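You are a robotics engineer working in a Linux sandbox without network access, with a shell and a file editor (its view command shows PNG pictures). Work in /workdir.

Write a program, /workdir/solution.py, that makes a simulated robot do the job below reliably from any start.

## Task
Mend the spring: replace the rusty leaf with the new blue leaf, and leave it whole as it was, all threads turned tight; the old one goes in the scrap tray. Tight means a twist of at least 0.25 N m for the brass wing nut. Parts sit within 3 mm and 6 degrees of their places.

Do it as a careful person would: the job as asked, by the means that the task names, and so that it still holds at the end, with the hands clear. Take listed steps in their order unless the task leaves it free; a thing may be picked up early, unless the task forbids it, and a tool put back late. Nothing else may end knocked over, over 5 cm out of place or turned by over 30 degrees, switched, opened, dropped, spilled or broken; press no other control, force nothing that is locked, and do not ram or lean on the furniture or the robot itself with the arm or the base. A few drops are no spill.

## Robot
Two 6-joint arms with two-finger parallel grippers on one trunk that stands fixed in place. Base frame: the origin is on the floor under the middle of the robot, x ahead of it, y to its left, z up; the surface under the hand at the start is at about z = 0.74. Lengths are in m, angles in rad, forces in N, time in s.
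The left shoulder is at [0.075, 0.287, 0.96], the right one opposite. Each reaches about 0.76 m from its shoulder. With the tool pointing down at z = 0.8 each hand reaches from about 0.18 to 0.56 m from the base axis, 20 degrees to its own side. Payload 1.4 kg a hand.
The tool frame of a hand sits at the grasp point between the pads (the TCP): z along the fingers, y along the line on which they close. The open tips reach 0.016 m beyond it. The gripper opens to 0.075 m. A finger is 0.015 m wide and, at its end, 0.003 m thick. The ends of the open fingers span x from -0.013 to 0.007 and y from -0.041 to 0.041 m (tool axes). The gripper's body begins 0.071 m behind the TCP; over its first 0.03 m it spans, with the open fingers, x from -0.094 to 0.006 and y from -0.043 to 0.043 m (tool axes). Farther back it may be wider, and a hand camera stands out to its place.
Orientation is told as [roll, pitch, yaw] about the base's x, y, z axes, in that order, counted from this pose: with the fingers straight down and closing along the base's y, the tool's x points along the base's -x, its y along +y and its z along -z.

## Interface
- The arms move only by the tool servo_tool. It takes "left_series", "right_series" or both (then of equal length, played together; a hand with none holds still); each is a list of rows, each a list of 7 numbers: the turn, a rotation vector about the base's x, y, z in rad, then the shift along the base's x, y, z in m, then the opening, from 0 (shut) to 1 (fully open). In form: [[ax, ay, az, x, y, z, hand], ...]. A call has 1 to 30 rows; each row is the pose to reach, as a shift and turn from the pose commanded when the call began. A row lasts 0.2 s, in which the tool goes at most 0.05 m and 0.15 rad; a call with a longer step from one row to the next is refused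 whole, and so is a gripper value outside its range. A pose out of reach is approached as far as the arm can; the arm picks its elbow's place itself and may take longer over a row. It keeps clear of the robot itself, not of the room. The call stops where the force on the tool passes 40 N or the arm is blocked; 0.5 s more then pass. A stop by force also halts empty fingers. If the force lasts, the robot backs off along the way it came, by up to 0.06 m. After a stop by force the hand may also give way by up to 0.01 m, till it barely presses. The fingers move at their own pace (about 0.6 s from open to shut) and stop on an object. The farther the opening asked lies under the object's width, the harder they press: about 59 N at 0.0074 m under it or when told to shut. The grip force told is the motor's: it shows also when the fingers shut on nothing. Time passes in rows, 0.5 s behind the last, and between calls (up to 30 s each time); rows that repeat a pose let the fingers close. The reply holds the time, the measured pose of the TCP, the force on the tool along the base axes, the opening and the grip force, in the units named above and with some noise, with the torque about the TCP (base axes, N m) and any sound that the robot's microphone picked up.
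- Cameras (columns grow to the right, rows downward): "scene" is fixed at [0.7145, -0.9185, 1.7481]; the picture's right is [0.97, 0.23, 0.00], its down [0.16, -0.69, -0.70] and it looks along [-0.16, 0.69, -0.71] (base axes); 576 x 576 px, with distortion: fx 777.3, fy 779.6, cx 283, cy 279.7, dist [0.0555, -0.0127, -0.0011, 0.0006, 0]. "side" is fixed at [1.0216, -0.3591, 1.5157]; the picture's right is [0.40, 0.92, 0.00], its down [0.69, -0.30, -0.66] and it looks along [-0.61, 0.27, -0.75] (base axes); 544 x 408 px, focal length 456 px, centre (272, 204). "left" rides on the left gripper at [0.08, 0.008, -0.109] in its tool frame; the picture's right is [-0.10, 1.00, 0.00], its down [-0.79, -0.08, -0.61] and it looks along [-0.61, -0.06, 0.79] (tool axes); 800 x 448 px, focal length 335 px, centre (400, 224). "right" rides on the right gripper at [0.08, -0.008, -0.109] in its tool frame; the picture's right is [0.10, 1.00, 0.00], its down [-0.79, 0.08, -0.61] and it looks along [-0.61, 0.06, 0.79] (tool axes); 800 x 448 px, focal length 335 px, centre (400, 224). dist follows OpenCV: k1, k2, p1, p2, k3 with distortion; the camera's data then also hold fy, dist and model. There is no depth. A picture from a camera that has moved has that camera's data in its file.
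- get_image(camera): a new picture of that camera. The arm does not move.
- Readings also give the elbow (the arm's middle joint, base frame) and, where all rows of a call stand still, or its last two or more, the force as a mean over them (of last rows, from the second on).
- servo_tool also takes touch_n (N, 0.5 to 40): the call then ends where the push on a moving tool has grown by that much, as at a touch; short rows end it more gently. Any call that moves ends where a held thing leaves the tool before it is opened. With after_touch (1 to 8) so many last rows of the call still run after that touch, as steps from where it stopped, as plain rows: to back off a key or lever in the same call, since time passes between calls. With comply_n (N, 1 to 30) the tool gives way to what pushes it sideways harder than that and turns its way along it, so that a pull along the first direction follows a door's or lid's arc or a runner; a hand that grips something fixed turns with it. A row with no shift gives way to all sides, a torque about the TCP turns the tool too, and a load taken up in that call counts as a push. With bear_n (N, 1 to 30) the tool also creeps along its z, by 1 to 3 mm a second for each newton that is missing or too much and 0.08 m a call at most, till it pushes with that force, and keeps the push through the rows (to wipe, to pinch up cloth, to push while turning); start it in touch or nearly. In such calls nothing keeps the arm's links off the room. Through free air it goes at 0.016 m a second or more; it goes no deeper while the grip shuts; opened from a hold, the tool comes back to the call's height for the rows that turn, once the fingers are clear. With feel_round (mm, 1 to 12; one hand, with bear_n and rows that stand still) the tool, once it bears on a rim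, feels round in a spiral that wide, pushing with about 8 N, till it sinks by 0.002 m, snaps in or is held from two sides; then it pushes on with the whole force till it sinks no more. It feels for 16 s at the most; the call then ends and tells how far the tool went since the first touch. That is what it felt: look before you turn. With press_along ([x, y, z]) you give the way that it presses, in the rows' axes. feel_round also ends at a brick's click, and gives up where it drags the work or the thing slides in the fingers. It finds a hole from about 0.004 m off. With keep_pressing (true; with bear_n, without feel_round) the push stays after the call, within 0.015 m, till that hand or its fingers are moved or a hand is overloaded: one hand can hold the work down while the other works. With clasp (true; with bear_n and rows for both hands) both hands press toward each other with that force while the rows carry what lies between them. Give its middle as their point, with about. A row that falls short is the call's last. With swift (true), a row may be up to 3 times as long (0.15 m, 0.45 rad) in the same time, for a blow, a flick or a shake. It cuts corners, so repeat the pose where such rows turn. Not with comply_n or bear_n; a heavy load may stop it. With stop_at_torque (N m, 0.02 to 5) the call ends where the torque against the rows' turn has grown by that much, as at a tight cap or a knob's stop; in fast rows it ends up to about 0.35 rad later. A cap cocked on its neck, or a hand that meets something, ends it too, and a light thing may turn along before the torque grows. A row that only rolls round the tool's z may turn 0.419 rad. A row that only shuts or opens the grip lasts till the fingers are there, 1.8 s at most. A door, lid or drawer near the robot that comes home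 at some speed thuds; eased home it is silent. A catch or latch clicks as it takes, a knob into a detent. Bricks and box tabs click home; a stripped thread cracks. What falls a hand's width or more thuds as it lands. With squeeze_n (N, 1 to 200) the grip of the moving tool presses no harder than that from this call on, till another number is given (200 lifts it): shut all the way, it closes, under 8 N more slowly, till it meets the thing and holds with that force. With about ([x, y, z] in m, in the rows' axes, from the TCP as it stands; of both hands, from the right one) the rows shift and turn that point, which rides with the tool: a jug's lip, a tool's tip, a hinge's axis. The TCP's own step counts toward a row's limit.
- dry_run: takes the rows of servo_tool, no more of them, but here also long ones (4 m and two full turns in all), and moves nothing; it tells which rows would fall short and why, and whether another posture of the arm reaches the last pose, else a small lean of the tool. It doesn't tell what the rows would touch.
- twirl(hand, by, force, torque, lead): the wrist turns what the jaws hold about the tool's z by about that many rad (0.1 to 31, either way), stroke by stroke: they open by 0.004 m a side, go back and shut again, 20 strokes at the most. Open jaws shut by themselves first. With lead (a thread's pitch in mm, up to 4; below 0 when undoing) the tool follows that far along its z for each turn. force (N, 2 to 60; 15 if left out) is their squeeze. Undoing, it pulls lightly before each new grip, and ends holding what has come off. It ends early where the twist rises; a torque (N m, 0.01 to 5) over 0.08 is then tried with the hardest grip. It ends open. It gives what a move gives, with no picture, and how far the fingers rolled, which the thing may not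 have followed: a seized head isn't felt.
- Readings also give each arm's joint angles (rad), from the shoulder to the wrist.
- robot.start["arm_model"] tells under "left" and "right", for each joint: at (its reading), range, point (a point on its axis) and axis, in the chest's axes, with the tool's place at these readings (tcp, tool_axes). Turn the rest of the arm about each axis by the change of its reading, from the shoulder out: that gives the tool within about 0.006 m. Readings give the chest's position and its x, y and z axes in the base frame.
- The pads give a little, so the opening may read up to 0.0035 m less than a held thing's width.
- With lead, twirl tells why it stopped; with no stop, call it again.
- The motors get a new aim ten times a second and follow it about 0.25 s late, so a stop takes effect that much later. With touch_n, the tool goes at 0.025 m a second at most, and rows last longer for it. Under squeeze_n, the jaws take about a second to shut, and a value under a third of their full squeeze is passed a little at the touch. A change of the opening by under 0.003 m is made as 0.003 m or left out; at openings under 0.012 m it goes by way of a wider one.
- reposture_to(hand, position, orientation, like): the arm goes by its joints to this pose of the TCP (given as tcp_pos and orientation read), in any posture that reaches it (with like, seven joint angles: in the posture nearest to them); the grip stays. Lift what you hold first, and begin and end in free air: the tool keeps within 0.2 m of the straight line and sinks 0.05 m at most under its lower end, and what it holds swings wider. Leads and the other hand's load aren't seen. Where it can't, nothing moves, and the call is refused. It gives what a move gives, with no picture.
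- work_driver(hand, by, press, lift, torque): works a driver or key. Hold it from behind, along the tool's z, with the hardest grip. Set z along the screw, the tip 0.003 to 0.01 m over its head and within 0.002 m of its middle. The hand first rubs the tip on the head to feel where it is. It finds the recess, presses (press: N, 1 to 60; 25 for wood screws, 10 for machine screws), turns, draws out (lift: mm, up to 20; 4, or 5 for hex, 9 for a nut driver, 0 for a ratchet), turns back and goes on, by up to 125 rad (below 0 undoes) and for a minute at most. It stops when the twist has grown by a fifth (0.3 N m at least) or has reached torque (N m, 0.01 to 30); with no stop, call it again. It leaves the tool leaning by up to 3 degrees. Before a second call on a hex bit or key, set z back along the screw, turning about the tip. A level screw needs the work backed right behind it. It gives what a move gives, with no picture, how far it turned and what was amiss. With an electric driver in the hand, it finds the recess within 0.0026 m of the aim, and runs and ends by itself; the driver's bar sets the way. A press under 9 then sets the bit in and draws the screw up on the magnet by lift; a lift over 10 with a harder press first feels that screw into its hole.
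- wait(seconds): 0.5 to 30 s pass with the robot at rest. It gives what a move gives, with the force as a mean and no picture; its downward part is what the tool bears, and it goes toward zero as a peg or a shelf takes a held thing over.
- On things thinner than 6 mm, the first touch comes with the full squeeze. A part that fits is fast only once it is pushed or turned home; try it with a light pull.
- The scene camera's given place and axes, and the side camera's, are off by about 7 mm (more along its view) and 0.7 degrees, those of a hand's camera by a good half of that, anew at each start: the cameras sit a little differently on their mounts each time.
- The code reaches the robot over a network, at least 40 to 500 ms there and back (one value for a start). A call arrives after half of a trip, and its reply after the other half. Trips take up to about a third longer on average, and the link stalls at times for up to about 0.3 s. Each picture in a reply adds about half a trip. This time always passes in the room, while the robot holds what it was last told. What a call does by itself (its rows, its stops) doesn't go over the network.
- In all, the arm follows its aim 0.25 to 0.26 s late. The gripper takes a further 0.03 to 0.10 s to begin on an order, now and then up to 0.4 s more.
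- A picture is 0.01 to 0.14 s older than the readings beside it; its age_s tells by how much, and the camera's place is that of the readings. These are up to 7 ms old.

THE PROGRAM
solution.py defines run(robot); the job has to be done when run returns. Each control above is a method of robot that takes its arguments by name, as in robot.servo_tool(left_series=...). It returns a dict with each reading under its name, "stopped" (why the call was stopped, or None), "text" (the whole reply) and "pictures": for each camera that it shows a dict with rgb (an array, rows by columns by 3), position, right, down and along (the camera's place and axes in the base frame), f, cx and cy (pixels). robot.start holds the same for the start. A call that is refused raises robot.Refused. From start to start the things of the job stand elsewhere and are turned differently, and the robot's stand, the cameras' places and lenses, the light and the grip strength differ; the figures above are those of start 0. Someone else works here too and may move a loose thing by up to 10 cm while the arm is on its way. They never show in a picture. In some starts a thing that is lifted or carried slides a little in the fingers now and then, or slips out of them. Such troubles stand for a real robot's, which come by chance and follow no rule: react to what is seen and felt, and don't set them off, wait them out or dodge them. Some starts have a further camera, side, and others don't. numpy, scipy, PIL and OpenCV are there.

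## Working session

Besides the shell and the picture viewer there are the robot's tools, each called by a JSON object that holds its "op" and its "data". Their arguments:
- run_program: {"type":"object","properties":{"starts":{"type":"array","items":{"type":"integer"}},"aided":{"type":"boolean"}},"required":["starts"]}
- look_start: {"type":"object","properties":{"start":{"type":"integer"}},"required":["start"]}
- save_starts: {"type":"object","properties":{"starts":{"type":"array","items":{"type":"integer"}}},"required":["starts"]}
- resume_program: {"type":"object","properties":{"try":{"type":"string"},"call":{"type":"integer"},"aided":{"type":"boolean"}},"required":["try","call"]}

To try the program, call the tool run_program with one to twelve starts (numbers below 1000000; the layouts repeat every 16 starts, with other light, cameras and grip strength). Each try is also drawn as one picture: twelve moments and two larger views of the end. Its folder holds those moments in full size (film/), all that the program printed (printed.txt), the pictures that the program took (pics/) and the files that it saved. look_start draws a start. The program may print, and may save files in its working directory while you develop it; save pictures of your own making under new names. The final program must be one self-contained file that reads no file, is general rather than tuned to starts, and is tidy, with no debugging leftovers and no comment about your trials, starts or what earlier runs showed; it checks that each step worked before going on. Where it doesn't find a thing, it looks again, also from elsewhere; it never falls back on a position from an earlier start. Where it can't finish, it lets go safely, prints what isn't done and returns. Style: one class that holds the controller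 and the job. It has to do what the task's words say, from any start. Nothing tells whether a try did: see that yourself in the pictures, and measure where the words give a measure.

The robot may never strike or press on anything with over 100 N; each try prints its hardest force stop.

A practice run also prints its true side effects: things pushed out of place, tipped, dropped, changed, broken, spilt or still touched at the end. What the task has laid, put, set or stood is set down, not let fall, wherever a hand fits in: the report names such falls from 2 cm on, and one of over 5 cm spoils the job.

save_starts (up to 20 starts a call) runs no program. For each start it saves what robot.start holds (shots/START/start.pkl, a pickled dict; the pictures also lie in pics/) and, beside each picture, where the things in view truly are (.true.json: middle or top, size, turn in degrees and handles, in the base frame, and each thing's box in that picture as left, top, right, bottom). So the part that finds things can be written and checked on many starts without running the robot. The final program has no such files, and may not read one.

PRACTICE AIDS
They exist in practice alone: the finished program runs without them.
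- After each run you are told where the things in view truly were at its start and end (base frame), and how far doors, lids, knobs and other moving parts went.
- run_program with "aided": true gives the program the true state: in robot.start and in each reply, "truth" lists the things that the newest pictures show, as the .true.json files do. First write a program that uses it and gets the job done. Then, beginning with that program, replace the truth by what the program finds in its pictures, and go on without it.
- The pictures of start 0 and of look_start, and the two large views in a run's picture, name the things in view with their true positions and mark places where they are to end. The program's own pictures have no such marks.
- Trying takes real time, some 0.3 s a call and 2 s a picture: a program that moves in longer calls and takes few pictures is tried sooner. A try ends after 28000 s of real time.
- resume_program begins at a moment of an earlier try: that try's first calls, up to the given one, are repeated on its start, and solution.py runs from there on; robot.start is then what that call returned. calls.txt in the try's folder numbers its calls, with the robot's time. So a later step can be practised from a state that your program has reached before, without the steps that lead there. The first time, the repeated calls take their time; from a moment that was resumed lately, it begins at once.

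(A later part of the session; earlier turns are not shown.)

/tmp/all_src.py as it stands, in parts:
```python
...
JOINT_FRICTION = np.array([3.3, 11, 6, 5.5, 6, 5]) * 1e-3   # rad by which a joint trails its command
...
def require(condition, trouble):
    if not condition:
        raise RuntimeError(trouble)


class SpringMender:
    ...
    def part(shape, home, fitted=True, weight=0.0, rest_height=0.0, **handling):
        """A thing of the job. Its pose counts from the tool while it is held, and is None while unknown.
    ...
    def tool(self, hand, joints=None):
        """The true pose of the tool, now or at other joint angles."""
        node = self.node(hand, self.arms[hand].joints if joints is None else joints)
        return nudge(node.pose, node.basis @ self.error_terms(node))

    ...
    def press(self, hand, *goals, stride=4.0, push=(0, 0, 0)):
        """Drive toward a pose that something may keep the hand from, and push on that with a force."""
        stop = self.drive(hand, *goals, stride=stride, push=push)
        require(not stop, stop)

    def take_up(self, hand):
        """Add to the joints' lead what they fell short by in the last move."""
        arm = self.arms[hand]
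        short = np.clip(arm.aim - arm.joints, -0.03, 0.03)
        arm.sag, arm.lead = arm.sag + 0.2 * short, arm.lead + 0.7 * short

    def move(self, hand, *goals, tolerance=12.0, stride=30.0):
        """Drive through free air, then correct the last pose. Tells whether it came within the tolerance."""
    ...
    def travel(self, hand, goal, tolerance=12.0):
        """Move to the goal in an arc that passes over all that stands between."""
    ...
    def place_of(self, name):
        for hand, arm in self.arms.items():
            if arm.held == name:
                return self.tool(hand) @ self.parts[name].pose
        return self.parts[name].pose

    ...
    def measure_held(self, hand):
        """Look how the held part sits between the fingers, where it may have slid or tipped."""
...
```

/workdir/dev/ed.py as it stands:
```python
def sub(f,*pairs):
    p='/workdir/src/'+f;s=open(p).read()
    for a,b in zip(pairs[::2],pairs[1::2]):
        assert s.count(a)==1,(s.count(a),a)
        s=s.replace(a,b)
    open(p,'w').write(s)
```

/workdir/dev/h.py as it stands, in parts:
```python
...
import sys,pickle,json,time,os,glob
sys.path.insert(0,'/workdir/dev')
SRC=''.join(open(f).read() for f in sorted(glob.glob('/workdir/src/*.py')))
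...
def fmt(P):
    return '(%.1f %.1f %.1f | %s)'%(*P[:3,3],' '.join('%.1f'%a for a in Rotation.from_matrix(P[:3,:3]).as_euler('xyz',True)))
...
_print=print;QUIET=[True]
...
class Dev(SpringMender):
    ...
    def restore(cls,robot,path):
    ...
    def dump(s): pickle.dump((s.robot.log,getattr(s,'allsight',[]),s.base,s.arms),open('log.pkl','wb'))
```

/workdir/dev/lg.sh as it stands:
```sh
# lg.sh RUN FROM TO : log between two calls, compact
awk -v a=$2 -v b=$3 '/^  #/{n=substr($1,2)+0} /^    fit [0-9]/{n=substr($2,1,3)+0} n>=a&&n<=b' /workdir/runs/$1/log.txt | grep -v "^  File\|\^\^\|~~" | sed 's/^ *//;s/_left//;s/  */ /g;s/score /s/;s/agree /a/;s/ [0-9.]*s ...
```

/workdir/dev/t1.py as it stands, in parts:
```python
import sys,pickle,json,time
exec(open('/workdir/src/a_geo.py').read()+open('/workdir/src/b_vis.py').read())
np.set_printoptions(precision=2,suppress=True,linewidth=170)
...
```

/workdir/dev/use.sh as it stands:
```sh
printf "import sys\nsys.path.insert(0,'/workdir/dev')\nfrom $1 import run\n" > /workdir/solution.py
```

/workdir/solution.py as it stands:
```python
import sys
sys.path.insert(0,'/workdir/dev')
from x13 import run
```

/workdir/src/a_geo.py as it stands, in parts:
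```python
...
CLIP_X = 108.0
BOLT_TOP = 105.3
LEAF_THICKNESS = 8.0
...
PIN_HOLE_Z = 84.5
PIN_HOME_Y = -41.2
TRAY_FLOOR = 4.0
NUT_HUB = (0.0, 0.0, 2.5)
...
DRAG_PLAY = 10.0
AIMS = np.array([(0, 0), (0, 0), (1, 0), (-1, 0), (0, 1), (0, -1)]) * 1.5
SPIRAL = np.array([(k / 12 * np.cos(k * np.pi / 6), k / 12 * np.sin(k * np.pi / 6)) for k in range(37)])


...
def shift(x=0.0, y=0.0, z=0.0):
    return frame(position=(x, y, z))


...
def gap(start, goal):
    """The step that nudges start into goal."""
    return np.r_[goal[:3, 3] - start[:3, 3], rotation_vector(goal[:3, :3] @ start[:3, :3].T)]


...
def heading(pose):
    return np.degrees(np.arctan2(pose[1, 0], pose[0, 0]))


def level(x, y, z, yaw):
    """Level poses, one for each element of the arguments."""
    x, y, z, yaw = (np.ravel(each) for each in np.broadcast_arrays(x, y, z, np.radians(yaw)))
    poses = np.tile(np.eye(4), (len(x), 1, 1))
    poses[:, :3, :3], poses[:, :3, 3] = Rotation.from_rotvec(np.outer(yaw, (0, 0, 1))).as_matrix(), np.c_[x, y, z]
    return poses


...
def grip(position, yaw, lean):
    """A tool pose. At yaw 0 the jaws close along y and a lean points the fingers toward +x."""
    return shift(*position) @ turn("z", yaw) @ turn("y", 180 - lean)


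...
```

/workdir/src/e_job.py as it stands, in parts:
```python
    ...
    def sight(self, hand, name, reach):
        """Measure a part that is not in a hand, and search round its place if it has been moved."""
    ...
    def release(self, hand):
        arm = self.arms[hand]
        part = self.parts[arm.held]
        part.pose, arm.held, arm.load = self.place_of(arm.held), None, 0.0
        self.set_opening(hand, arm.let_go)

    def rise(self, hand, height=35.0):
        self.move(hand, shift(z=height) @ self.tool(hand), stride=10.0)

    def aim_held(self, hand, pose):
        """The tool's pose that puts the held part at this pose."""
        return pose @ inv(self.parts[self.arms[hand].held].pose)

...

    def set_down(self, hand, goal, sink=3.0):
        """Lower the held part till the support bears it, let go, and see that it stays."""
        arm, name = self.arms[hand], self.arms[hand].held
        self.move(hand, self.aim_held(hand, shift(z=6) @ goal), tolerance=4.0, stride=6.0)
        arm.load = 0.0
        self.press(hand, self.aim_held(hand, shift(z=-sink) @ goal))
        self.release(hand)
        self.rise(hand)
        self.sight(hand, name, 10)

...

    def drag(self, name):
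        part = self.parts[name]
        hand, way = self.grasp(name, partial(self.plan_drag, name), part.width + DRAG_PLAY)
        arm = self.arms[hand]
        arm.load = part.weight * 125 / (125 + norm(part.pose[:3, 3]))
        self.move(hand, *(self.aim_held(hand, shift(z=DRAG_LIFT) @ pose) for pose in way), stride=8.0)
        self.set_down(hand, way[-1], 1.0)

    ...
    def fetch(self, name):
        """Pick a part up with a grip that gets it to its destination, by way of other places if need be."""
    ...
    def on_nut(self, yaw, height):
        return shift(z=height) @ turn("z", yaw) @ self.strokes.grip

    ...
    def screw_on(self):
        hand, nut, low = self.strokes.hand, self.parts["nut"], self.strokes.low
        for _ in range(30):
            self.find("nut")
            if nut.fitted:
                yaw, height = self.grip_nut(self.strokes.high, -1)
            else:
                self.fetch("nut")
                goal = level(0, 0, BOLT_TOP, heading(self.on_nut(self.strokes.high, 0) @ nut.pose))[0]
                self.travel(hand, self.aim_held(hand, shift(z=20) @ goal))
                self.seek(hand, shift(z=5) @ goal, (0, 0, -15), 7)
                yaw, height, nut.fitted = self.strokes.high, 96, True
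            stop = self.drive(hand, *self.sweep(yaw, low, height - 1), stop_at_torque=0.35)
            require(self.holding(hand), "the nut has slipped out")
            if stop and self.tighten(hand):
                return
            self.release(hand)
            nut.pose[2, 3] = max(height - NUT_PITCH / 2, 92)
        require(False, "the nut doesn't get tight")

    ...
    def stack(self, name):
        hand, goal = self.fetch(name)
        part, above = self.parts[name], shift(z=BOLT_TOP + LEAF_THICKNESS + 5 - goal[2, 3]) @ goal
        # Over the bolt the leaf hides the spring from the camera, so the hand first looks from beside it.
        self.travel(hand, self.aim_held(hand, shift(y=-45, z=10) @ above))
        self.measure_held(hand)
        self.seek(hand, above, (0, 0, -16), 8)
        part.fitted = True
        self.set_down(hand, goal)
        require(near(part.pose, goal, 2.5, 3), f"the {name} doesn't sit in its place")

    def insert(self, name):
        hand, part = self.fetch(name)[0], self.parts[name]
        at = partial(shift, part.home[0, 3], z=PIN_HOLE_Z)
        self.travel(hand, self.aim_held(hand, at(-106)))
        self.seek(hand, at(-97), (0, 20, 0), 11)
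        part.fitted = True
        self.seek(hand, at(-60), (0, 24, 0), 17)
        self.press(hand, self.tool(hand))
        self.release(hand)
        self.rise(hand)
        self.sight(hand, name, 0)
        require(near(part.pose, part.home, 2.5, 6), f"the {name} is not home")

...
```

```bash
cd /workdir; ls runs/025_start4 | grep -v "^ov_\|^m_"; sh dev/lg.sh 025_start4 311 420 | grep -n "meas\|open" | cut -c1-130 | head -50
```

```text
calls.txt
cp_10.pkl
cp_8.pkl
cp_9.pkl
film
film.png
log.pkl
log.txt
pics
printed.txt
solution.py
3:meas short leaf True (0.5 -0.1 92.1 | -0.2 0.2 -0.0) 
9:meas nut True (-30.6 107.0 -0.1 | -0.1 0.2 1.1) 
13:meas nut True (-29.5 108.2 -0.1 | 0.0 0.2 -0.3) 
15:#317 open left 0 -> 19.8 f 55
23:meas nut True (-0.3 -1.6 109.8 | 0.3 -0.8 125.6) in hand (3.8 -0.1 17.6 | -179.8 -14.3 179.4)
31:meas nut True (2.7 1.0 104.1 | -0.4 0.0 124.9) in hand (3.3 -0.1 18.1 | -179.5 -14.0 179.2)
36:meas nut True (1.5 -0.8 110.1 | 0.6 3.0 124.8) in hand (4.2 0.1 17.0 | -179.1 -17.0 179.3)
47:meas nut True (3.5 0.5 105.5 | -1.4 -0.4 124.7) in hand (4.6 -0.1 16.4 | -179.8 -16.3 179.3)
51:meas nut True (1.0 -1.9 110.0 | 0.4 0.9 124.9) in hand (4.7 -0.0 16.3 | -179.4 -17.2 179.2)
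59:meas nut True (3.4 -0.2 106.0 | -1.0 -0.3 124.3) in hand (5.2 -0.0 15.5 | -180.0 -17.0 179.6)
63:meas nut True (1.1 -2.1 110.0 | 0.2 3.2 124.8) in hand (6.1 0.0 14.5 | -179.9 -20.2 179.6)
71:meas nut True (-0.1 2.9 106.5 | -1.2 -3.1 124.6) in hand (5.1 -0.0 15.6 | 179.7 -17.4 179.8)
75:meas nut True (1.9 -2.3 109.7 | 0.3 3.2 125.2) in hand (6.0 0.0 14.6 | -179.8 -20.2 179.6)
85:meas nut True (1.2 -1.3 104.4 | -0.9 0.2 124.4) in hand (6.5 0.0 13.9 | 179.5 -20.4 180.0)
89:meas nut True (1.6 1.1 110.4 | -0.3 -2.7 125.5) in hand (5.6 -0.1 15.0 | 179.9 -17.6 179.3)
98:meas nut True (1.5 2.3 105.5 | 0.6 -0.6 124.5) in hand (4.6 0.1 16.2 | -179.2 -17.2 179.3)
112:#382 open left 62 -> 61.7 f 0
116:meas nut True (0.1 95.1 -0.0 | 0.1 0.1 19.6) 
121:meas nut True (-0.8 93.9 -0.1 | -0.1 0.2 20.0) 
125:meas nut True (0.5 94.4 -0.2 | -0.1 0.1 19.9) 
127:#390 open left 0 -> 19.8 f 56
134:meas nut True (-0.4 0.3 110.8 | 0.1 2.0 124.4) in hand (3.2 0.0 18.6 | -179.9 -16.7 -179.4)
141:meas nut True (-0.9 0.7 102.2 | -0.2 -0.7 124.9) in hand (3.4 0.1 18.3 | -179.9 -16.8 -179.3)
143:#402 open left 62 -> 61.5 f 0
147:meas nut True (-0.3 0.2 100.7 | 0.1 0.3 -55.1) 
149:#407 open left 0 -> 19.8 f 55
151:#409 open left 62 -> 62.1 f 0
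155:meas nut True (-0.3 -0.1 100.5 | 0.1 -0.1 126.5) 
157:#414 open left 0 -> 19.9 f 55
159:#416 open left 62 -> 62.3 f 0
164:meas nut True (0.1 0.1 99.4 | -0.1 0.1 -54.5) 
```

```bash
cd /workdir; cat > /tmp/e.py <<'EOF'
import sys,re; sys.path.insert(0,'/workdir/dev')
from ed import sub
sub('a_geo.py',
'''SPIRAL = np.array([(k / 12 * np.cos(k * np.pi / 6), k / 12 * np.sin(k * np.pi / 6)) for k in range(37)])
''','''DOWN, INWARD = np.array([(0, 0, -1.0), (0, 1.0, 0)])
''',
'''AIMS = np.array([(0, 0), (0, 0), (1, 0), (-1, 0), (0, 1), (0, -1)]) * 1.5''',
'''AIMS = np.array([(0, 0), (0, 0), (1, 0), (-1, 0), (0, 1), (0, -1), (0, 0)]) * 1.5''',
'''PIN_HOME_Y = -41.2
''','''PIN_MOUTH_Y = -91.0
PIN_HOME_Y = -41.2
''')
s=open('/workdir/src/e_job.py').read()
a=s.index('    def set_down(');b=s.index('    def drag(')
s=s[:a]+'''    def creep(self, hand, goal, along, step, aside=(0, 0), sway=0.0):
        """Inch the held part along a line to the goal. Tells whether it got there.

        After each step the hand steers back to the line, or sways round it, and where the part sticks it
        pushes a little harder.
        """
        arm, aim = self.arms[hand], self.aim_held(hand, goal)
        across, sag, behind = np.array([(1, 0, 0), np.cross(along, (1, 0, 0))]), arm.sag, 0.0
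        left = gap(self.tool(hand), aim)[:3] @ along
        for k in range(30):
            if left < 1 or behind > 20:
                break
            wanted, offset = max(left - step, 0), aside + sway * k * np.array([np.cos(2.4 * k), np.sin(2.4 * k)])
            self.press(hand, shift(*(offset @ across - wanted * along)) @ aim)
            self.take_up(hand)
            left = gap(self.tool(hand), aim)[:3] @ along
            behind += left - wanted
        arm.sag, arm.lead = sag, np.clip(arm.lead + arm.sag - sag, -JOINT_FRICTION, JOINT_FRICTION)
        return left < 1

    def seek(self, hand, mouth, along, depth):
        """Bring the held part to where it meets a hole or the bolt, and feel it in by this depth."""
        name = self.arms[hand].held
        for aside in AIMS:
            self.move(hand, self.aim_held(hand, shift(*-5 * along) @ mouth), tolerance=2.5, stride=6.0)
            self.measure_held(hand)
            self.creep(hand, shift(*-0.5 * along) @ mouth, along, 4, aside)
            if self.creep(hand, shift(*(depth + 2) * along) @ mouth, along, 1.5, aside, 0.13):
                self.press(hand, self.tool(hand))
                self.measure_held(hand)
                off = gap(mouth, self.place_of(name))[:3]
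                if off @ along > depth and norm(np.cross(off, along)) < 4:
                    return
        require(False, f"the {name} doesn't go in")

    def set_down(self, hand, goal):
        """Lower the held part till the support bears it, let go, and see that it stays."""
        arm, name = self.arms[hand], self.arms[hand].held
        require(self.creep(hand, shift(z=2) @ goal, DOWN, 7), f"the {name} doesn't come down")
        arm.load = 0.0
        self.press(hand, self.aim_held(hand, shift(z=-2) @ goal))
        self.release(hand)
        self.rise(hand)
        self.sight(hand, name, 10)

    def lay(self, hand, goal):
        self.travel(hand, self.aim_held(hand, shift(z=25) @ goal))
        self.measure_held(hand)
        self.set_down(hand, goal)

'''+s[b:]
open('/workdir/src/e_job.py','w').write(s)
sub('e_job.py',
'self.set_down(hand, way[-1], 1.0)','self.set_down(hand, way[-1])',
'self.seek(hand, shift(z=5) @ goal, (0, 0, -15), 7)','self.seek(hand, goal, DOWN, 2.5)',
'''        part, above = self.parts[name], shift(z=BOLT_TOP + LEAF_THICKNESS + 5 - goal[2, 3]) @ goal
''','''        part, mouth = self.parts[name], shift(z=BOLT_TOP + LEAF_THICKNESS - goal[2, 3]) @ goal
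''',
'shift(y=-45, z=10) @ above','shift(y=-45, z=15) @ mouth',
'self.seek(hand, above, (0, 0, -16), 8)','self.seek(hand, mouth, DOWN, 4.5)',
'''        self.travel(hand, self.aim_held(hand, at(-106)))
        self.seek(hand, at(-97), (0, 20, 0), 11)
        part.fitted = True
        self.seek(hand, at(-60), (0, 24, 0), 17)
        self.press(hand, self.tool(hand))
        self.release(hand)
        self.rise(hand)
        self.sight(hand, name, 0)
''','''        self.travel(hand, self.aim_held(hand, at(PIN_MOUTH_Y - 14)))
        self.seek(hand, at(PIN_MOUTH_Y), INWARD, 7)
        part.fitted = True
        self.creep(hand, at(PIN_HOME_Y - 12), INWARD, 7)
        self.creep(hand, at(PIN_HOME_Y), INWARD, 3, sway=0.13)
        self.press(hand, self.aim_held(hand, at(PIN_HOME_Y)), push=8 * INWARD)
        self.press(hand, self.tool(hand))
        self.release(hand)
        self.rise(hand)
        self.travel(hand, grip((part.home[0, 3] - 45, -40, 145), 15, 12))
        self.sight(hand, name, 0)
''')
EOF
python3 /tmp/e.py
cat > dev/x14.py <<'EOF'
from h import *
from h import _print
def run(robot):
    s=Dev.restore(robot,'/workdir/runs/025_start4/cp_9.pkl');name='nut';nut=s.parts[name]
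    try:
        hand,goal=s.fetch(name);arm=s.arms[hand]
        goal = level(0, 0, BOLT_TOP, heading(s.on_nut(s.strokes.high, 0) @ nut.pose))[0]
        s.travel(hand, s.aim_held(hand, shift(z=20) @ goal));mouth=goal;along=DOWN
        P=lambda:'%.1f,%.1f,%.1f'%tuple(s.place_of(name)[:3,3])
        for aside in [(0,0)]*6+[(4,0),(0,4),(-4,0),(0,-4),(1.5,0),(-1.5,0),(0,1.5),(0,-1.5)]:
            aside=np.array(aside,float)
            s.move(hand, s.aim_held(hand, shift(*-5 * along) @ mouth), tolerance=2.5, stride=6.0)
            s.measure_held(hand);n=s.robot.n
            s.creep(hand, shift(*-0.5 * along) @ mouth, along, 4, aside)
            r=s.creep(hand, shift(*4.5 * along) @ mouth, along, 1.5, aside, 0.13);a=P()
            s.press(hand, s.tool(hand));b=P()
            s.measure_held(hand)
            _print(aside,s.robot.n-n,r,a,'|',b,'|',P(),fmt(nut.pose))
    finally: s.dump()
EOF
sh dev/use.sh x14
```

```text
(no output)
```

{"op": "resume_program", "data": {"try": "025_start4", "call": 311}}

```text
start 4: the program ran to its end; ended at 1137 s after 234 calls; force stops 0; side effects: sp nut is still touched; picture: runs/030_start4/film.png
truly, at the start (base frame, m): long black leaf middle [0.435, 0.223, 0.804], turned -45.0 degrees; blue leaf middle [0.305, 0.289, 0.749], turned -139.0 degrees; short black leaf middle [0.435, 0.223, 0.826], turned -45.0 degrees; red clip pin middle [0.354, 0.294, 0.824], turned -45.0 degrees; red clip pin middle [0.507, 0.142, 0.824], turned -45.0 degrees; brass wing nut middle [0.435, 0.223, 0.844], turned -45.0 degrees; rusty leaf middle [0.435, 0.223, 0.815], turned -45.0 degrees; scrap top [0.53, -0.064, 0.744], turned -45.0 degrees; scrap tray middle [0.53, -0.064, 0.752], turned -45.0 degrees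; leaflet middle [0.662, 0.426, 0.873], turned -35.0 degrees
truly, at the end (base frame, m): long black leaf middle [0.435, 0.223, 0.804], turned -45.0 degrees; blue leaf middle [0.435, 0.223, 0.815], turned 135.0 degrees; short black leaf middle [0.434, 0.223, 0.826], turned -45.0 degrees; red clip pin middle [0.265, 0.144, 0.747], turned -180.0 degrees; red clip pin middle [0.567, 0.236, 0.747], turned -120.0 degrees; brass wing nut middle [0.435, 0.223, 0.853], turned 80.0 degrees; rusty leaf middle [0.522, -0.057, 0.753], turned -44.0 degrees; scrap top [0.53, -0.064, 0.744], turned -45.0 degrees; leaflet middle [0.662, 0.426, 0.873], turned -35.0 degrees; scrap tray middle [0.53, -0.064, 0.752], turned -45.0 degrees
[0. 0.] 19 False 0.9,-0.3,104.9 | 0.6,-0.4,105.1 | 1.3,-0.6,104.5 (2.3 -0.0 18.4 | -179.8 -13.9 -179.9)
[0. 0.] 6 True -1.3,1.0,101.5 | -1.4,1.2,101.4 | -1.3,1.1,101.3 (2.3 -0.0 18.3 | -179.7 -13.7 179.8)
[0. 0.] 7 True -0.8,1.4,101.5 | -0.8,1.3,101.6 | -0.5,1.4,101.6 (2.5 -0.1 18.2 | 179.9 -15.5 -179.9)
[0. 0.] 5 True -0.7,1.2,101.7 | -0.8,1.0,101.7 | -0.8,1.1,101.5 (2.5 -0.1 18.1 | 180.0 -16.5 179.8)
[0. 0.] 9 True -1.2,1.7,100.8 | -1.5,2.2,100.9 | -1.0,1.7,100.1 (2.5 -0.1 18.6 | 179.9 -15.9 179.8)
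[0. 0.] 18 False 1.1,-0.1,104.9 | 1.1,0.1,105.1 | 1.4,-0.2,104.5 (2.4 0.0 18.6 | -179.9 -15.7 179.9)
[4. 0.] 18 False 4.9,0.0,105.0 | 4.8,0.1,105.0 | 4.8,0.1,104.3 (2.3 -0.1 18.7 | 179.9 -15.6 179.7)
[0. 4.] 18 False 0.9,-4.2,104.6 | 1.3,-4.1,104.8 | 1.5,-4.0,104.1 (2.4 -0.0 18.5 | -179.9 -15.7 179.7)
[-4.  0.] 18 False -3.2,0.3,104.3 | -2.5,0.9,104.4 | -2.4,0.9,104.6 (2.6 -0.1 18.4 | 179.8 -18.5 179.7)
[ 0. -4.] 7 True -2.6,3.6,100.8 | -2.6,3.7,100.8 | -1.4,2.4,99.8 (2.6 -0.3 18.7 | 179.1 -17.6 178.5)
[1.5 0. ] 18 False 2.6,-0.4,104.4 | 2.8,0.3,104.5 | 2.4,0.6,104.4 (2.4 -0.0 18.9 | -179.7 -17.4 178.3)
[-1.5  0. ] 21 False -0.8,-0.0,104.7 | -0.5,-0.4,104.8 | -0.2,-0.5,104.2 (2.5 0.0 18.8 | -179.2 -17.4 178.2)
[0.  1.5] 18 False 0.8,-1.5,104.0 | 0.7,-1.6,104.1 | 0.9,-1.6,104.0 (2.5 0.0 18.8 | -179.3 -17.3 178.3)
[ 0.  -1.5] 16 True -2.1,3.3,99.8 | -2.1,3.2,100.0 | -1.1,2.0,99.6 (2.6 -0.1 18.7 | -179.2 -16.5 178.0)
```

```bash
cd /workdir; cat > /tmp/e.py <<'EOF'
import sys,re; sys.path.insert(0,'/workdir/dev')
from ed import sub
sub('a_geo.py','BOLT_TOP = 105.3','BOLT_TOP = 106.0',
'[(0, 0), (0, 0), (1, 0), (-1, 0), (0, 1), (0, -1), (0, 0)]) * 1.5','[(0, 0), (0, 0), (0, 0), (1, 0), (-1, 0), (0, 1), (0, -1), (0, 0)]) * 1.3')
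s=open('/workdir/src/e_job.py').read()
a=s.index('    def seek(');b=s.index('    def set_down(')
s=s[:a]+'''    def seek(self, hand, mouth, along, depth):
        """Bring the held part to where it meets a hole or the bolt, and feel it in by this depth."""
        arm = self.arms[hand]
        for aside in AIMS:
            self.move(hand, self.aim_held(hand, shift(*-5 * along) @ mouth), tolerance=2.5, stride=6.0)
            self.measure_held(hand)
            self.creep(hand, shift(*-0.5 * along) @ mouth, along, 4, aside)
            sunk = self.creep(hand, shift(*(depth + 2) * along) @ mouth, along, 1.5, aside, 0.13)
            self.press(hand, self.tool(hand))
            camera, place = self.measure_held(hand).pose, self.place_of(arm.held)
            off, ray = gap(mouth, place)[:3], gap(camera, place)[:3]
            if sunk and off @ along > depth and norm(np.cross(off, along)) < 4:
                return
            if abs(off @ along) < depth:
                # The touch tells how far the part is from the camera.
                place = shift(*-ray * np.clip(off @ along, -2, 2) / (ray @ along)) @ place
                arm.grasped = self.parts[arm.held].pose = inv(self.tool(hand)) @ place
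        require(False, f"the {arm.held} doesn't go in")

'''+s[b:]
open('/workdir/src/e_job.py','w').write(s)
sub('e_job.py','if left < 1 or behind > 20:','if left < 1 or behind > 9 + 2 * step:',
'self.seek(hand, goal, DOWN, 2.5)','self.seek(hand, goal, DOWN, 3.2)',
'self.seek(hand, mouth, DOWN, 4.5)','self.seek(hand, mouth, DOWN, 5)')
EOF
python3 /tmp/e.py; echo "/workdir/runs/025_start4/cp_9.pkl 9" > dev/from.txt; sh dev/use.sh k
```

```text
(no output)
```

{"op": "resume_program", "data": {"try": "025_start4", "call": 311}}

```text
start 4: the program ran to its end; ended at 1302 s after 238 calls; force stops 0; side effects: none; picture: runs/031_start4/film.png
truly, at the start (base frame, m): long black leaf middle [0.435, 0.223, 0.804], turned -45.0 degrees; blue leaf middle [0.305, 0.289, 0.749], turned -139.0 degrees; short black leaf middle [0.435, 0.223, 0.826], turned -45.0 degrees; red clip pin middle [0.354, 0.294, 0.824], turned -45.0 degrees; red clip pin middle [0.507, 0.142, 0.824], turned -45.0 degrees; brass wing nut middle [0.435, 0.223, 0.844], turned -45.0 degrees; rusty leaf middle [0.435, 0.223, 0.815], turned -45.0 degrees; scrap top [0.53, -0.064, 0.744], turned -45.0 degrees; scrap tray middle [0.53, -0.064, 0.752], turned -45.0 degrees; leaflet middle [0.662, 0.426, 0.873], turned -35.0 degrees
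truly, at the end (base frame, m): long black leaf middle [0.435, 0.223, 0.804], turned -45.0 degrees; blue leaf middle [0.435, 0.223, 0.815], turned 135.0 degrees; short black leaf middle [0.434, 0.223, 0.826], turned -45.0 degrees; red clip pin middle [0.353, 0.293, 0.824], turned -45.0 degrees; red clip pin middle [0.506, 0.142, 0.824], turned -44.0 degrees; brass wing nut middle [0.435, 0.223, 0.844], turned 48.0 degrees; rusty leaf middle [0.522, -0.057, 0.753], turned -44.0 degrees; scrap top [0.53, -0.064, 0.744], turned -45.0 degrees; leaflet middle [0.662, 0.426, 0.873], turned -35.0 degrees
9:#457 10:#504 11:#548 12:#549 t=1302 real=350
```

```bash
cd /workdir; sh dev/lg.sh 031_start4 466 505 | cut -c1-135; sh dev/lg.sh 031_start4 311 457 | grep "meas nut" | cut -c1-110 | head -12
```

```text
#466 t1154 l -> (-108 -95 97) off [-2.1 -0.8 -1.6 | -0.21 0.40 0.31] F [-2. -1. -0.] M [-0.01 0. 0.04] w 13.0 
#467 t1156 l -> (-108 -95 97) off [2.7 0.5 2.0 | 0.24 -0.62 -0.05] F [-1. -1. -2.] M [-0.01 -0.03 0.01] w 13.0 
#468 t1158 l -> (-108 -95 97) off [-0.8 -0.1 0.0 | -0.09 0.31 -0.03] F [-0. -1. -0.] M [ 0.06 -0. 0.06] w 13.0 
fit 469 stand n 1443 s0.87 a0.65 [-1.2 1.7 0.3 | -0.53 -0.13 0.13]
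fit 469 left pin n 64 s0.88 a0.75 [0.1 0.5 0.6 | -0.27 -0.02 0.47]
meas left pin True (-107.3 -97.6 84.7 | 0.1 0.3 0.3) in hand (6.1 -0.1 9.7 | 149.9 -0.2 -90.4)
#470 t1161 l -> (-108 -93 96) off [0.7 -0.3 1.4 | -0.13 -0.19 0.47] F [ 3. -1. -0.] M [0.01 0.03 0.02] w 13.0 
#471 t1163 l -> (-108 -91 96) off [-1.8 -1.1 -2.3 | -0.14 0.31 0.14] F [-1. -2. 0.] M [0. 0. 0.06] w 13.0 
#472 t1164 l -> (-108 -91 96) off [-0.5 0.6 -0.2 | -0.29 0.01 -0.15] F [-1. -1. -2.] M [ 0.05 -0.06 0.03] w 13.0 
#473 t1166 l -> (-108 -89 96) off [-0.6 -0.1 0.4 | -0.18 0.11 -0.09] F [-2. -1. 1.] M [-0.03 0.04 0.05] w 13.0 
#474 t1167 l -> (-108 -88 96) off [0.2 0.1 -0.8 | -0.06 -0.08 0.32] F [-0. -0. 1.] M [-0.03 -0.01 0.03] w 13.0 
#475 t1169 l -> (-108 -86 96) off [0.6 -0.8 -0.1 | -0.06 -0.08 0.32] F [-0. -1. -1.] M [0.02 0.01 0.06] w 13.0 
#476 t1170 l -> (-108 -85 96) off [-0.3 -0.7 0.2 | -0.00 0.12 -0.07] F [ 0. -0. -0.] M [-0.02 0.04 0.02] w 13.0 
#477 t1172 l -> (-109 -85 96) off [-0.2 1.2 0.4 | 0.12 0.13 0.05] F [ 2. -0. -1.] M [-0.01 0.04 0.01] w 13.0 
#478 t1174 l -> (-108 -82 96) off [-1.1 -1.2 -1.1 | -0.17 0.12 0.04] F [-2. -1. 1.] M [0. 0.03 0.04] w 13.0 
#479 t1175 l -> (-108 -82 95) off [0.3 0.8 0.0 | 0.01 0.03 -0.00] F [-1. -0. -0.] M [-0.03 0.04 0.01] w 13.0 
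#480 t1177 l -> (-108 -81 95) off [-0.1 0.3 -0.2 | 0.00 0.00 0.00] F [-1. -1. 1.] M [ 0.05 -0.01 -0.01] w 13.0 
fit 481 stand n 1504 s0.86 a0.63 [-0.2 0.4 -0.0 | -0.12 -0.04 0.02]
fit 481 left pin n 49 s0.87 a0.90 [0.1 0.4 0.6 | -2.76 -0.13 -0.60]
meas left pin True (-107.8 -81.4 83.4 | -2.4 -0.1 -1.0) in hand (6.1 -0.1 9.6 | 147.4 0.4 -89.6)
#482 t1180 l -> (-108 -74 96) off [0.7 -1.2 -1.4 | -0.42 -0.15 0.04] F [1. 0. 1.] M [-0.08 0.04 0.01] w 12.9 
#483 t1182 l -> (-108 -68 96) off [-0.3 -1.2 -1.2 | -0.19 0.12 -0.02] F [-2. -2. -2.] M [-0.06 -0.04 0.04] w 12.9 
#484 t1184 l -> (-108 -62 96) off [-0.4 -0.6 -1.0 | -0.51 0.10 0.15] F [-0. -2. -0.] M [-0.01 0.03 0. ] w 12.9 
#485 t1185 l -> (-108 -56 96) off [-0.6 -1.6 -0.6 | -0.49 0.06 -0.09] F [-1. -2. -1.] M [-0.04 -0.04 0. ] w 12.9 
#486 t1187 l -> (-108 -53 96) off [-0.5 -1.1 -0.5 | -0.48 0.06 0.08] F [-2. -2. -1.] M [-0.08 0.02 -0.01] w 12.9 
#487 t1188 l -> (-108 -53 96) off [0.0 -1.3 -0.5 | -0.25 0.08 -0.20] F [ 1. 1. -1.] M [-0.15 0.07 -0.01] w 12.9 
#488 t1190 l -> (-108 -53 96) off [-0.1 -1.0 -0.5 | -0.20 0.08 0.03] F [ 0. -1. -3.] M [-0.14 -0.01 0. ] w 12.9 
#489 t1191 l -> (-108 -53 96) off [-0.5 -0.5 -0.4 | -0.20 0.08 0.04] F [ 1. -1. -2.] M [-0.13 -0.03 0.02] w 12.9 
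#490 t1193 l -> (-108 -51 96) off [-0.1 -1.9 -0.8 | -0.25 -0.02 0.26] F [-2. -1. 0.] M [-0.08 0.01 0. ] w 12.9 
#491 t1195 l -> (-108 -50 96) off [-0.6 -0.8 -0.6 | -0.26 0.17 0.16] F [-2. -1. -1.] M [-0.04 0.01 0.04] w 12.9 
#492 t1196 l -> (-108 -47 96) off [-0.7 -1.1 -1.1 | -0.53 0.16 -0.02] F [-1. -2. -2.] M [-0.02 -0.02 0.06] w 12.9 
#493 t1198 l -> (-108 -46 96) off [-1.1 -2.5 -0.7 | -0.47 0.21 -0.27] F [-1. -1. -1.] M [-0.03 0.04 0.05] w 12.9 
#494 t1199 l -> (-109 -45 96) off [-0.2 -1.4 -1.0 | -0.63 0.16 -0.24] F [ 3. -1. -3.] M [-0.11 0.01 0.02] w 12.9 
#495 t1201 l -> (-108 -44 96) off [-1.2 -3.0 -1.4 | -0.63 0.16 -0.24] F [-0. -2. -1.] M [-0.11 0.02 0.03] w 12.9 
#496 t1202 l -> (-108 -44 95) off [-0.5 -1.7 -0.6 | -0.46 0.16 -0.12] F [-1. -3. -0.] M [-0.15 0.07 -0.02] w 12.9 
#497 t1204 l -> (-108 -42 97) off [0.1 -1.6 -1.8 | -0.62 -0.04 -0.13] F [ 1. -0. -4.] M [-0.23 -0.03 0.04] w 12.9 
#498 t1206 l -> (-107 -41 96) off [-1.2 -1.4 -1.0 | -0.46 0.17 -0.06] F [-4. -2. -0.] M [-0.21 -0.02 -0.03] w 12.9 
#499 t1207 l -> (-108 -41 96) off [-0.1 2.2 0.4 | 0.28 0.11 0.53] F [-1. -6. -6.] M [-0.23 -0.08 -0.06] w 12.9 
#500 t1209 l -> (-108 -39 96) off [0.5 -2.7 -0.0 | -0.62 -0.24 -0.31] F [-1. -1. -3.] M [-0.11 -0.05 -0.04] w 12.9 
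#501 open left 31 -> 30.9 f 0
#502 t1212 l -> (-108 -40 132) off [-0.4 0.4 1.4 | 0.25 -0.16 0.21] F [-0. 1. -2.] M [ 0.07 -0.02 -0.05] w 30.9 
#503 t1216 l -> (-153 -40 145) off [0.4 -0.4 -0.7 | 0.15 0.12 0.06] F [-1. -3. -1.] M [ 0.04 -0.06 0.03] w 30.9 
fit 504 stand n 751 s0.84 a0.74 [2.9 0.1 0.6 | -0.02 -0.50 0.22]
fit 504 left pin n 86 s0.89 a0.86 [0.7 -0.6 0.4 | -0.31 -3.87 0.42]
meas left pin True (-107.3 -42.4 82.8 | 1.5 -3.9 0.3) 
== checkpoint 11 call 504
=== step 11 put in the right pin
#505 t1222 l -> (51 95 89) off [1.1 2.1 2.8 | 0.30 -0.47 0.14] F [-0. 1. 2.] M [ 0.02 0.03 -0.01] w 30.9 
meas nut True (-30.4 106.7 -0.1 | -0.0 0.2 1.2) 
meas nut True (-29.6 108.3 -0.1 | -0.0 0.2 -0.3) 
meas nut True (1.2 0.2 113.9 | -0.5 1.4 125.6) in hand (2.0 -0.2 19.0 | 179.7 -16.3 179.6)
meas nut True (1.2 0.6 102.8 | 0.3 -2.7 124.7) in hand (1.8 -0.1 19.2 | -180.0 -13.7 179.7)
meas nut True (0.1 -1.8 110.3 | -0.0 3.0 124.9) in hand (3.7 -0.1 16.8 | 180.0 -16.8 179.7)
meas nut True (-0.6 1.0 100.5 | -0.2 -0.8 125.0) in hand (3.8 -0.1 17.2 | 179.9 -16.1 179.9)
meas nut True (-0.2 0.2 100.8 | 0.1 0.0 -54.2) 
meas nut True (-0.1 0.0 100.3 | 0.1 -0.1 126.1) 
meas nut True (-0.4 -0.1 99.7 | 0.3 0.1 -54.6) 
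meas nut True (0.2 0.3 98.4 | -0.2 -0.1 126.0) 
meas nut True (-0.4 -0.1 98.1 | 0.1 0.1 -54.7) 
meas nut True (0.1 0.2 97.1 | -0.1 -0.2 125.9) 
```

View /workdir/runs/031_start4/film.png

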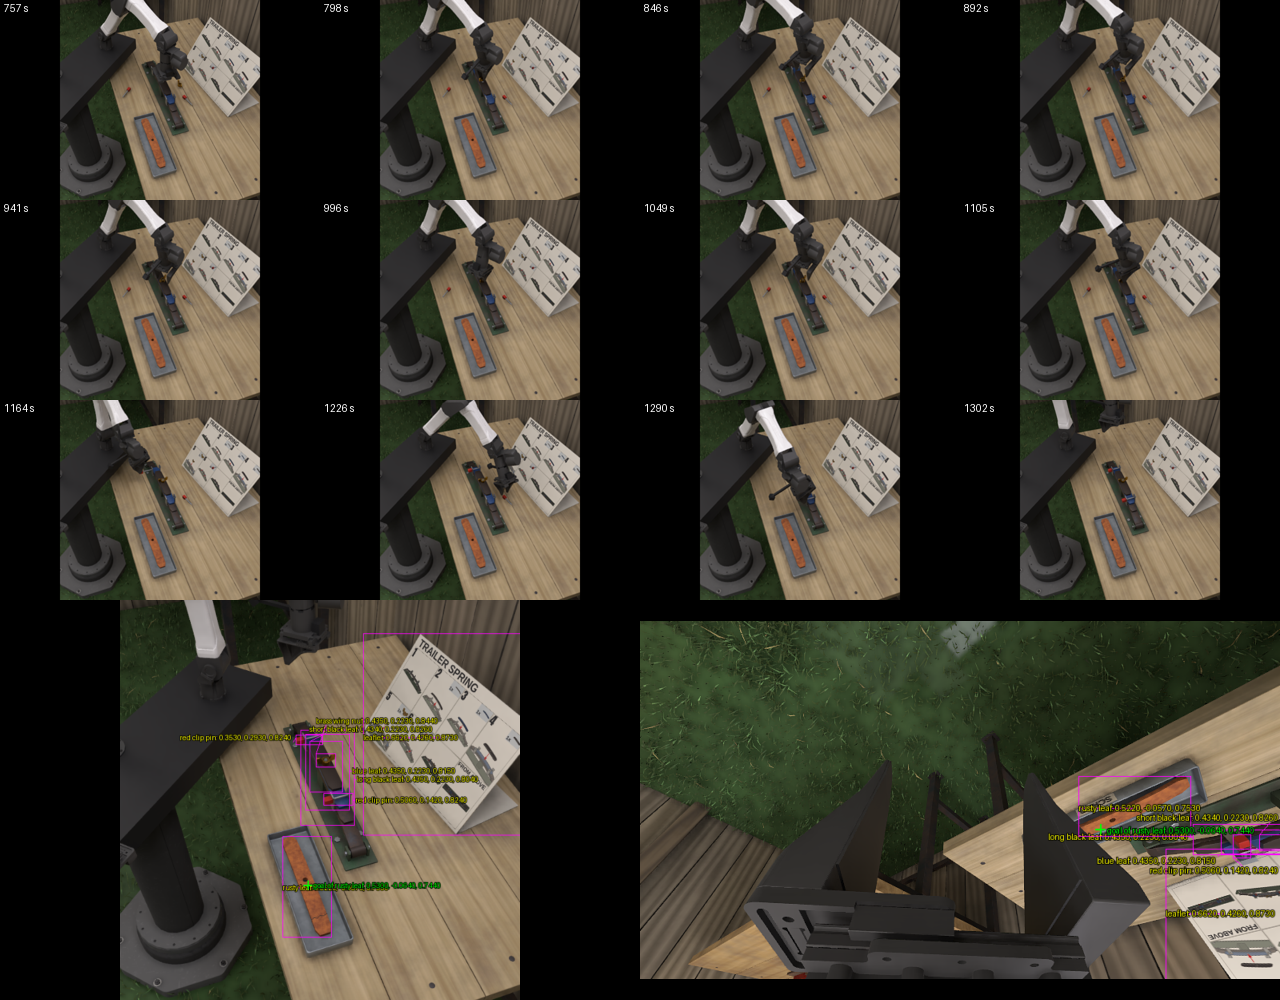

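```bash
cd /workdir; cat > /tmp/e.py <<'EOF'
import sys,re; sys.path.insert(0,'/workdir/dev')
from ed import sub
sub('e_job.py','''push=8 * INWARD)
        self.press(hand, self.tool(hand))
''','''push=8 * INWARD)
        self.press(hand, self.tool(hand), push=3 * INWARD)
''')
EOF
python3 /tmp/e.py; sh dev/use.sh k
```

```text
(no output)
```

{"op": "run_program", "data": {"starts": [208,209,213,214]}}

```text
start 208: the program ran to its end; ended at 2045 s after 1072 calls; force stops 0; side effects: none; picture: runs/032_start208/film.png
truly, at the start (base frame, m): long black leaf middle [0.47, 0.046, 0.804], turned -45.0 degrees; blue leaf middle [0.281, 0.096, 0.749], turned -50.0 degrees; short black leaf middle [0.47, 0.046, 0.826], turned -45.0 degrees; red clip pin middle [0.389, 0.118, 0.824], turned -45.0 degrees; red clip pin middle [0.542, -0.035, 0.824], turned -45.0 degrees; brass wing nut middle [0.47, 0.046, 0.844], turned -45.0 degrees; rusty leaf middle [0.47, 0.046, 0.815], turned -45.0 degrees; scrap top [0.566, -0.24, 0.744], turned -45.0 degrees; scrap tray middle [0.566, -0.24, 0.752], turned -45.0 degrees; leaflet middle [0.69, 0.267, 0.873], turned -39.0 degrees
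truly, at the end (base frame, m): long black leaf middle [0.47, 0.046, 0.804], turned -45.0 degrees; blue leaf middle [0.47, 0.047, 0.815], turned -45.0 degrees; short black leaf middle [0.47, 0.045, 0.826], turned -45.0 degrees; red clip pin middle [0.319, 0.046, 0.747], turned -16.0 degrees; red clip pin middle [0.431, -0.017, 0.747], turned -121.0 degrees; brass wing nut middle [0.47, 0.046, 0.844], turned 32.0 degrees; rusty leaf middle [0.55, -0.227, 0.753], turned -41.0 degrees; scrap top [0.566, -0.24, 0.744], turned -45.0 degrees; scrap tray middle [0.566, -0.24, 0.752], turned -45.0 degrees; leaflet middle [0.69, 0.267, 0.873], turned -39.0 degrees
0:#13 1:#13 2:#28 3:#42 [#47 the nut is not well between the fingers] 4:#186 5:#202 [#222 the rusty leaf doesn't come down] [#236 the rusty leaf doesn't come down] [#250 the rusty leaf doesn't come down] 6:#278 [#286 stopped in row 9 (left hand): the held thing left the tool; the commanded pose is now the ] [#349 the blue leaf doesn't come down] [#363 stopped in row 8 (left hand): the held thing left the tool; the commanded pose is now the ] 7:#396 [#435 the short leaf doesn't sit in its place] 8:#470 9:#604 [#652 something is in the right hand's way] [#656 something is in the right hand's way] [#704 something is in the right hand's way] [#706 the right hand fell short] [#763 something is in the right hand's way] [#920 something is in the right hand's way] [#924 something is in the right hand's way] [#928 something is in the right hand's way] [#1059 the left pin doesn't go in] t=2045 real=1548

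start 209: the program ran to its end; ended at 1218 s after 562 calls; force stops 0; side effects: none; picture: runs/032_start209/film.png
truly, at the start (base frame, m): long black leaf middle [0.435, 0.223, 0.804], turned -45.0 degrees; blue leaf middle [0.24, 0.177, 0.749], turned -36.0 degrees; short black leaf middle [0.435, 0.223, 0.826], turned -45.0 degrees; red clip pin middle [0.354, 0.294, 0.824], turned -45.0 degrees; red clip pin middle [0.507, 0.142, 0.824], turned -45.0 degrees; brass wing nut middle [0.435, 0.223, 0.844], turned -45.0 degrees; rusty leaf middle [0.435, 0.223, 0.815], turned -45.0 degrees; scrap top [0.53, -0.064, 0.744], turned -45.0 degrees; scrap tray middle [0.53, -0.064, 0.752], turned -45.0 degrees; leaflet middle [0.594, 0.416, 0.873], turned -63.0 degrees
truly, at the end (base frame, m): long black leaf middle [0.435, 0.223, 0.804], turned -45.0 degrees; blue leaf middle [0.435, 0.224, 0.815], turned -45.0 degrees; short black leaf middle [0.435, 0.223, 0.826], turned -45.0 degrees; red clip pin middle [0.353, 0.295, 0.824], turned -45.0 degrees; red clip pin middle [0.506, 0.142, 0.824], turned -45.0 degrees; brass wing nut middle [0.435, 0.223, 0.844], turned 46.0 degrees; rusty leaf middle [0.517, -0.051, 0.753], turned -45.0 degrees; scrap top [0.53, -0.064, 0.744], turned -45.0 degrees; leaflet middle [0.594, 0.416, 0.873], turned -63.0 degrees
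0:#13 1:#26 2:#41 3:#55 4:#174 5:#192 6:#210 7:#239 [#273 the short leaf doesn't come down] 8:#302 9:#429 10:#473 [#518 the right pin is not home] 11:#561 12:#562 t=1218 real=975

start 213: the program ran to its end; ended at 1193 s after 533 calls; force stops 1, the hardest at 45 N; side effects: none; picture: runs/032_start213/film.png
truly, at the start (base frame, m): long black leaf middle [0.4, 0.117, 0.804], turned -45.0 degrees; blue leaf middle [0.277, 0.191, 0.749], turned 37.0 degrees; short black leaf middle [0.4, 0.117, 0.826], turned -45.0 degrees; red clip pin middle [0.318, 0.188, 0.824], turned -45.0 degrees; red clip pin middle [0.471, 0.036, 0.824], turned -45.0 degrees; brass wing nut middle [0.4, 0.117, 0.844], turned -45.0 degrees; rusty leaf middle [0.4, 0.117, 0.815], turned -45.0 degrees; scrap top [0.426, -0.066, 0.744], turned 144.0 degrees; scrap tray middle [0.426, -0.066, 0.752], turned 144.0 degrees; leaflet middle [0.524, 0.385, 0.873], turned -43.0 degrees
truly, at the end (base frame, m): long black leaf middle [0.4, 0.117, 0.804], turned -45.0 degrees; blue leaf middle [0.399, 0.117, 0.815], turned 135.0 degrees; short black leaf middle [0.4, 0.117, 0.826], turned -45.0 degrees; red clip pin middle [0.304, 0.175, 0.822], turned -46.0 degrees; red clip pin middle [0.414, -0.174, 0.747], turned -120.0 degrees; brass wing nut middle [0.4, 0.117, 0.844], turned 31.0 degrees; rusty leaf middle [0.413, -0.058, 0.753], turned -40.0 degrees; scrap top [0.426, -0.066, 0.744], turned 144.0 degrees; leaflet middle [0.524, 0.385, 0.873], turned -43.0 degrees; scrap tray middle [0.426, -0.066, 0.752], turned 144.0 degrees
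0:#13 1:#27 2:#41 [#47 the right pin is not well between the fingers] 3:#66 4:#180 5:#196 6:#213 7:#241 8:#268 9:#392 [#431 the left pin is not home] [#470 the left pin is not home] [#511 the left pin is not home] [#522 stopped in row 9 (left hand): the force on the tool passed its limit at 45 N (the readings] [#530 no hand can get at the left pin] t=1193 real=973

start 214: the program ran to its end; ended at 1880 s after 778 calls; force stops 0; side effects: none; picture: runs/032_start214/film.png
truly, at the start (base frame, m): long black leaf middle [0.47, 0.046, 0.804], turned -45.0 degrees; blue leaf middle [0.255, 0.145, 0.749], turned -39.0 degrees; short black leaf middle [0.47, 0.046, 0.826], turned -45.0 degrees; red clip pin middle [0.389, 0.118, 0.824], turned -45.0 degrees; red clip pin middle [0.542, -0.035, 0.824], turned -45.0 degrees; brass wing nut middle [0.47, 0.046, 0.844], turned -45.0 degrees; rusty leaf middle [0.47, 0.046, 0.815], turned -45.0 degrees; scrap top [0.566, -0.24, 0.744], turned -45.0 degrees; scrap tray middle [0.566, -0.24, 0.752], turned -45.0 degrees
truly, at the end (base frame, m): long black leaf middle [0.47, 0.046, 0.804], turned -45.0 degrees; blue leaf middle [0.469, 0.046, 0.815], turned -45.0 degrees; short black leaf middle [0.471, 0.046, 0.826], turned -44.0 degrees; red clip pin middle [0.389, 0.118, 0.824], turned -45.0 degrees; red clip pin middle [0.442, -0.032, 0.747], turned 30.0 degrees; brass wing nut middle [0.47, 0.046, 0.844], turned -86.0 degrees; rusty leaf middle [0.552, -0.23, 0.753], turned 139.0 degrees; scrap top [0.566, -0.24, 0.744], turned -45.0 degrees; scrap tray middle [0.566, -0.24, 0.752], turned -45.0 degrees
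0:#13 1:#26 2:#42 3:#57 4:#185 5:#200 6:#242 [#251 stopped in row 4 (left hand): the held thing left the tool; the commanded pose is now the ] 7:#316 [#336 something is in the left hand's way] 8:#473 9:#618 10:#705 [#707 the right pin is not where it was] [#724 the right pin is not where it was] [#741 the right pin is not where it was] [#758 the right pin is not where it was] [#775 the right pin is not where it was] t=1880 real=1410
```

```bash
cd /workdir; sh dev/lg.sh 032_start208 43 49 | cut -c1-130; echo ...; sh dev/lg.sh 032_start208 208 224 | cut -c1-130
```

```text
#43 t122 r -> (147 -444 270) off [-0.4 0.7 -0.2 | 0.17 -0.22 0.17] F [-0. 0. -3.] M [-0.04 -0.03 -0.02] w 30.8 
#44 t126 l -> (-2 0 135) off [-0.7 -1.0 0.1 | -0.07 0.13 0.07] F [1. 1. 1.] M [0.04 0.02 0.02] w 61.9 
fit 045 stand n 740 s0.86 a0.93 [1.3 -1.9 -0.0 | 0.12 -0.70 0.14]
fit 045 nut n 156 s0.92 a0.83 [0.1 -0.1 -0.2 | -0.18 0.68 -1.31]
meas nut True (0.1 -0.1 91.8 | -0.2 0.7 -1.3) 
#46 t130 l -> (-1 0 111) off [-0.6 -0.1 -0.6 | -0.09 0.50 -0.09] F [-2. 0. 1.] M [-0.01 0.02 0.03] w 61.9 
#47 open left 0 -> 34.2 f 59
!! #47 Traceback (most recent call last):
try: action()
print('=== step',k,title);step();s.checkpoint(str(k+1));_print('%d:#%d'%(k,s.robot.n),end=' ');s.dump()
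yaw, height = self.grip_nut(self.strokes.low, 1)
return self.grasp("nut", plan)[1], self.place_of("nut")[2, 3]
require(self.holding(hand), f"the {name} is not well between the fingers")
raise RuntimeError(trouble)
RuntimeError: the nut is not well between the fingers

Trouble: the nut is not well between the fingers
#49 open left 62 -> 62.2 f 0
...
#208 t507 l -> (-5 1 130) off [-0.7 -0.0 -1.9 | 0.05 0.39 0.11] F [ 0. 0. -8.] M [ 0.06 -0.14 -0.03] w 34.7 
#209 t511 l -> (-46 -180 52) off [1.3 -3.2 3.7 | -0.09 -0.36 -0.07] F [-0. 0. -3.] M [-0.04 -0.01 -0.03] w 34.7 
fit 210 stand n 519 s0.81 a0.74 [6.1 0.1 0.0 | 0.60 -0.95 -0.79]
fit 210 rusty leaf n 256 s0.95 a0.95 [-0.5 0.1 -0.3 | -0.24 0.41 -0.03]
meas rusty leaf True (-47.6 -183.1 45.8 | -1.0 1.0 0.6) in hand (1.1 0.1 10.9 | 179.7 -25.6 -180.0)
#211 t513 l -> (-46 -180 49) off [-2.9 1.0 -0.6 | 0.19 0.67 0.28] F [-1. 0. -4.] M [-0.02 -0.01 0. ] w 34.7 
#212 t515 l -> (-46 -180 42) off [-1.0 0.4 0.8 | 0.23 0.44 -0.09] F [ 0. 0. -3.] M [-0.01 0.04 0.03] w 34.7 
#213 t516 l -> (-46 -180 35) off [-0.6 0.2 -1.3 | 0.06 0.15 -0.02] F [-0. -0. -4.] M [ 0.01 -0.02 -0.03] w 34.7 
#214 t518 l -> (-46 -180 30) off [-0.6 0.3 3.0 | -0.05 -0.08 0.03] F [-0. -0. -1.] M [0.03 0.27 0.01] w 34.7 
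#215 t519 l -> (-46 -180 30) off [2.2 -0.3 3.0 | -0.04 -0.13 0.03] F [-4. 1. -2.] M [-0.01 0. -0.02] w 34.7 
#216 t521 l -> (-46 -180 30) off [2.2 -0.9 3.0 | 0.00 -0.25 -0.06] F [ 1. -1. 0.] M [-0.05 0.31 -0.07] w 34.7 
#217 t522 l -> (-46 -180 30) off [2.2 -0.2 2.7 | -0.16 -0.30 -0.03] F [ 1. -1. 2.] M [ 0.01 0.25 -0.01] w 34.7 
#218 t524 l -> (-46 -180 30) off [1.9 -1.9 2.6 | -0.04 -0.37 -0.09] F [-2. 1. 3.] M [-0.08 0.26 -0.03] w 34.7 
#219 t525 l -> (-46 -180 30) off [1.9 -0.4 2.5 | -0.26 -0.30 -0.03] F [-1. -1. 2.] M [-0.02 0.05 0.03] w 34.7 
#220 t526 l -> (-46 -180 30) off [2.0 -1.3 2.4 | -0.25 -0.36 -0.08] F [-0. 1. 3.] M [-0.04 0.32 -0.09] w 34.7 
#221 t528 l -> (-46 -180 30) off [1.9 -0.4 2.6 | -0.26 -0.42 0.03] F [ 1. -1. 2.] M [-0.06 0.29 -0.01] w 34.7 
#222 t529 l -> (-46 -180 30) off [1.7 -0.8 2.4 | -0.25 -0.53 0.02] F [ 0. -1. 4.] M [-0.06 0.16 -0.09] w 34.7 
!! #222 Traceback (most recent call last):
try: action()
print('=== step',k,title);step();s.checkpoint(str(k+1));_print('%d:#%d'%(k,s.robot.n),end=' ');s.dump()
hand, goal = self.fetch(name)
self.put_aside(name)
self.lay(hand, goal)
self.set_down(hand, goal)
require(self.creep(hand, shift(z=2) @ goal, DOWN, 7), f"the {name} doesn't come down")
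raise RuntimeError(trouble)
RuntimeError: the rusty leaf doesn't come down

Trouble: the rusty leaf doesn't come down
#224 t532 l -> (-44 -182 47) off [-2.6 1.1 -2.5 | 0.37 0.63 -0.29] F [ 1. 1. -8.] M [-0.04 -0.08 0.02] w 34.7 
```

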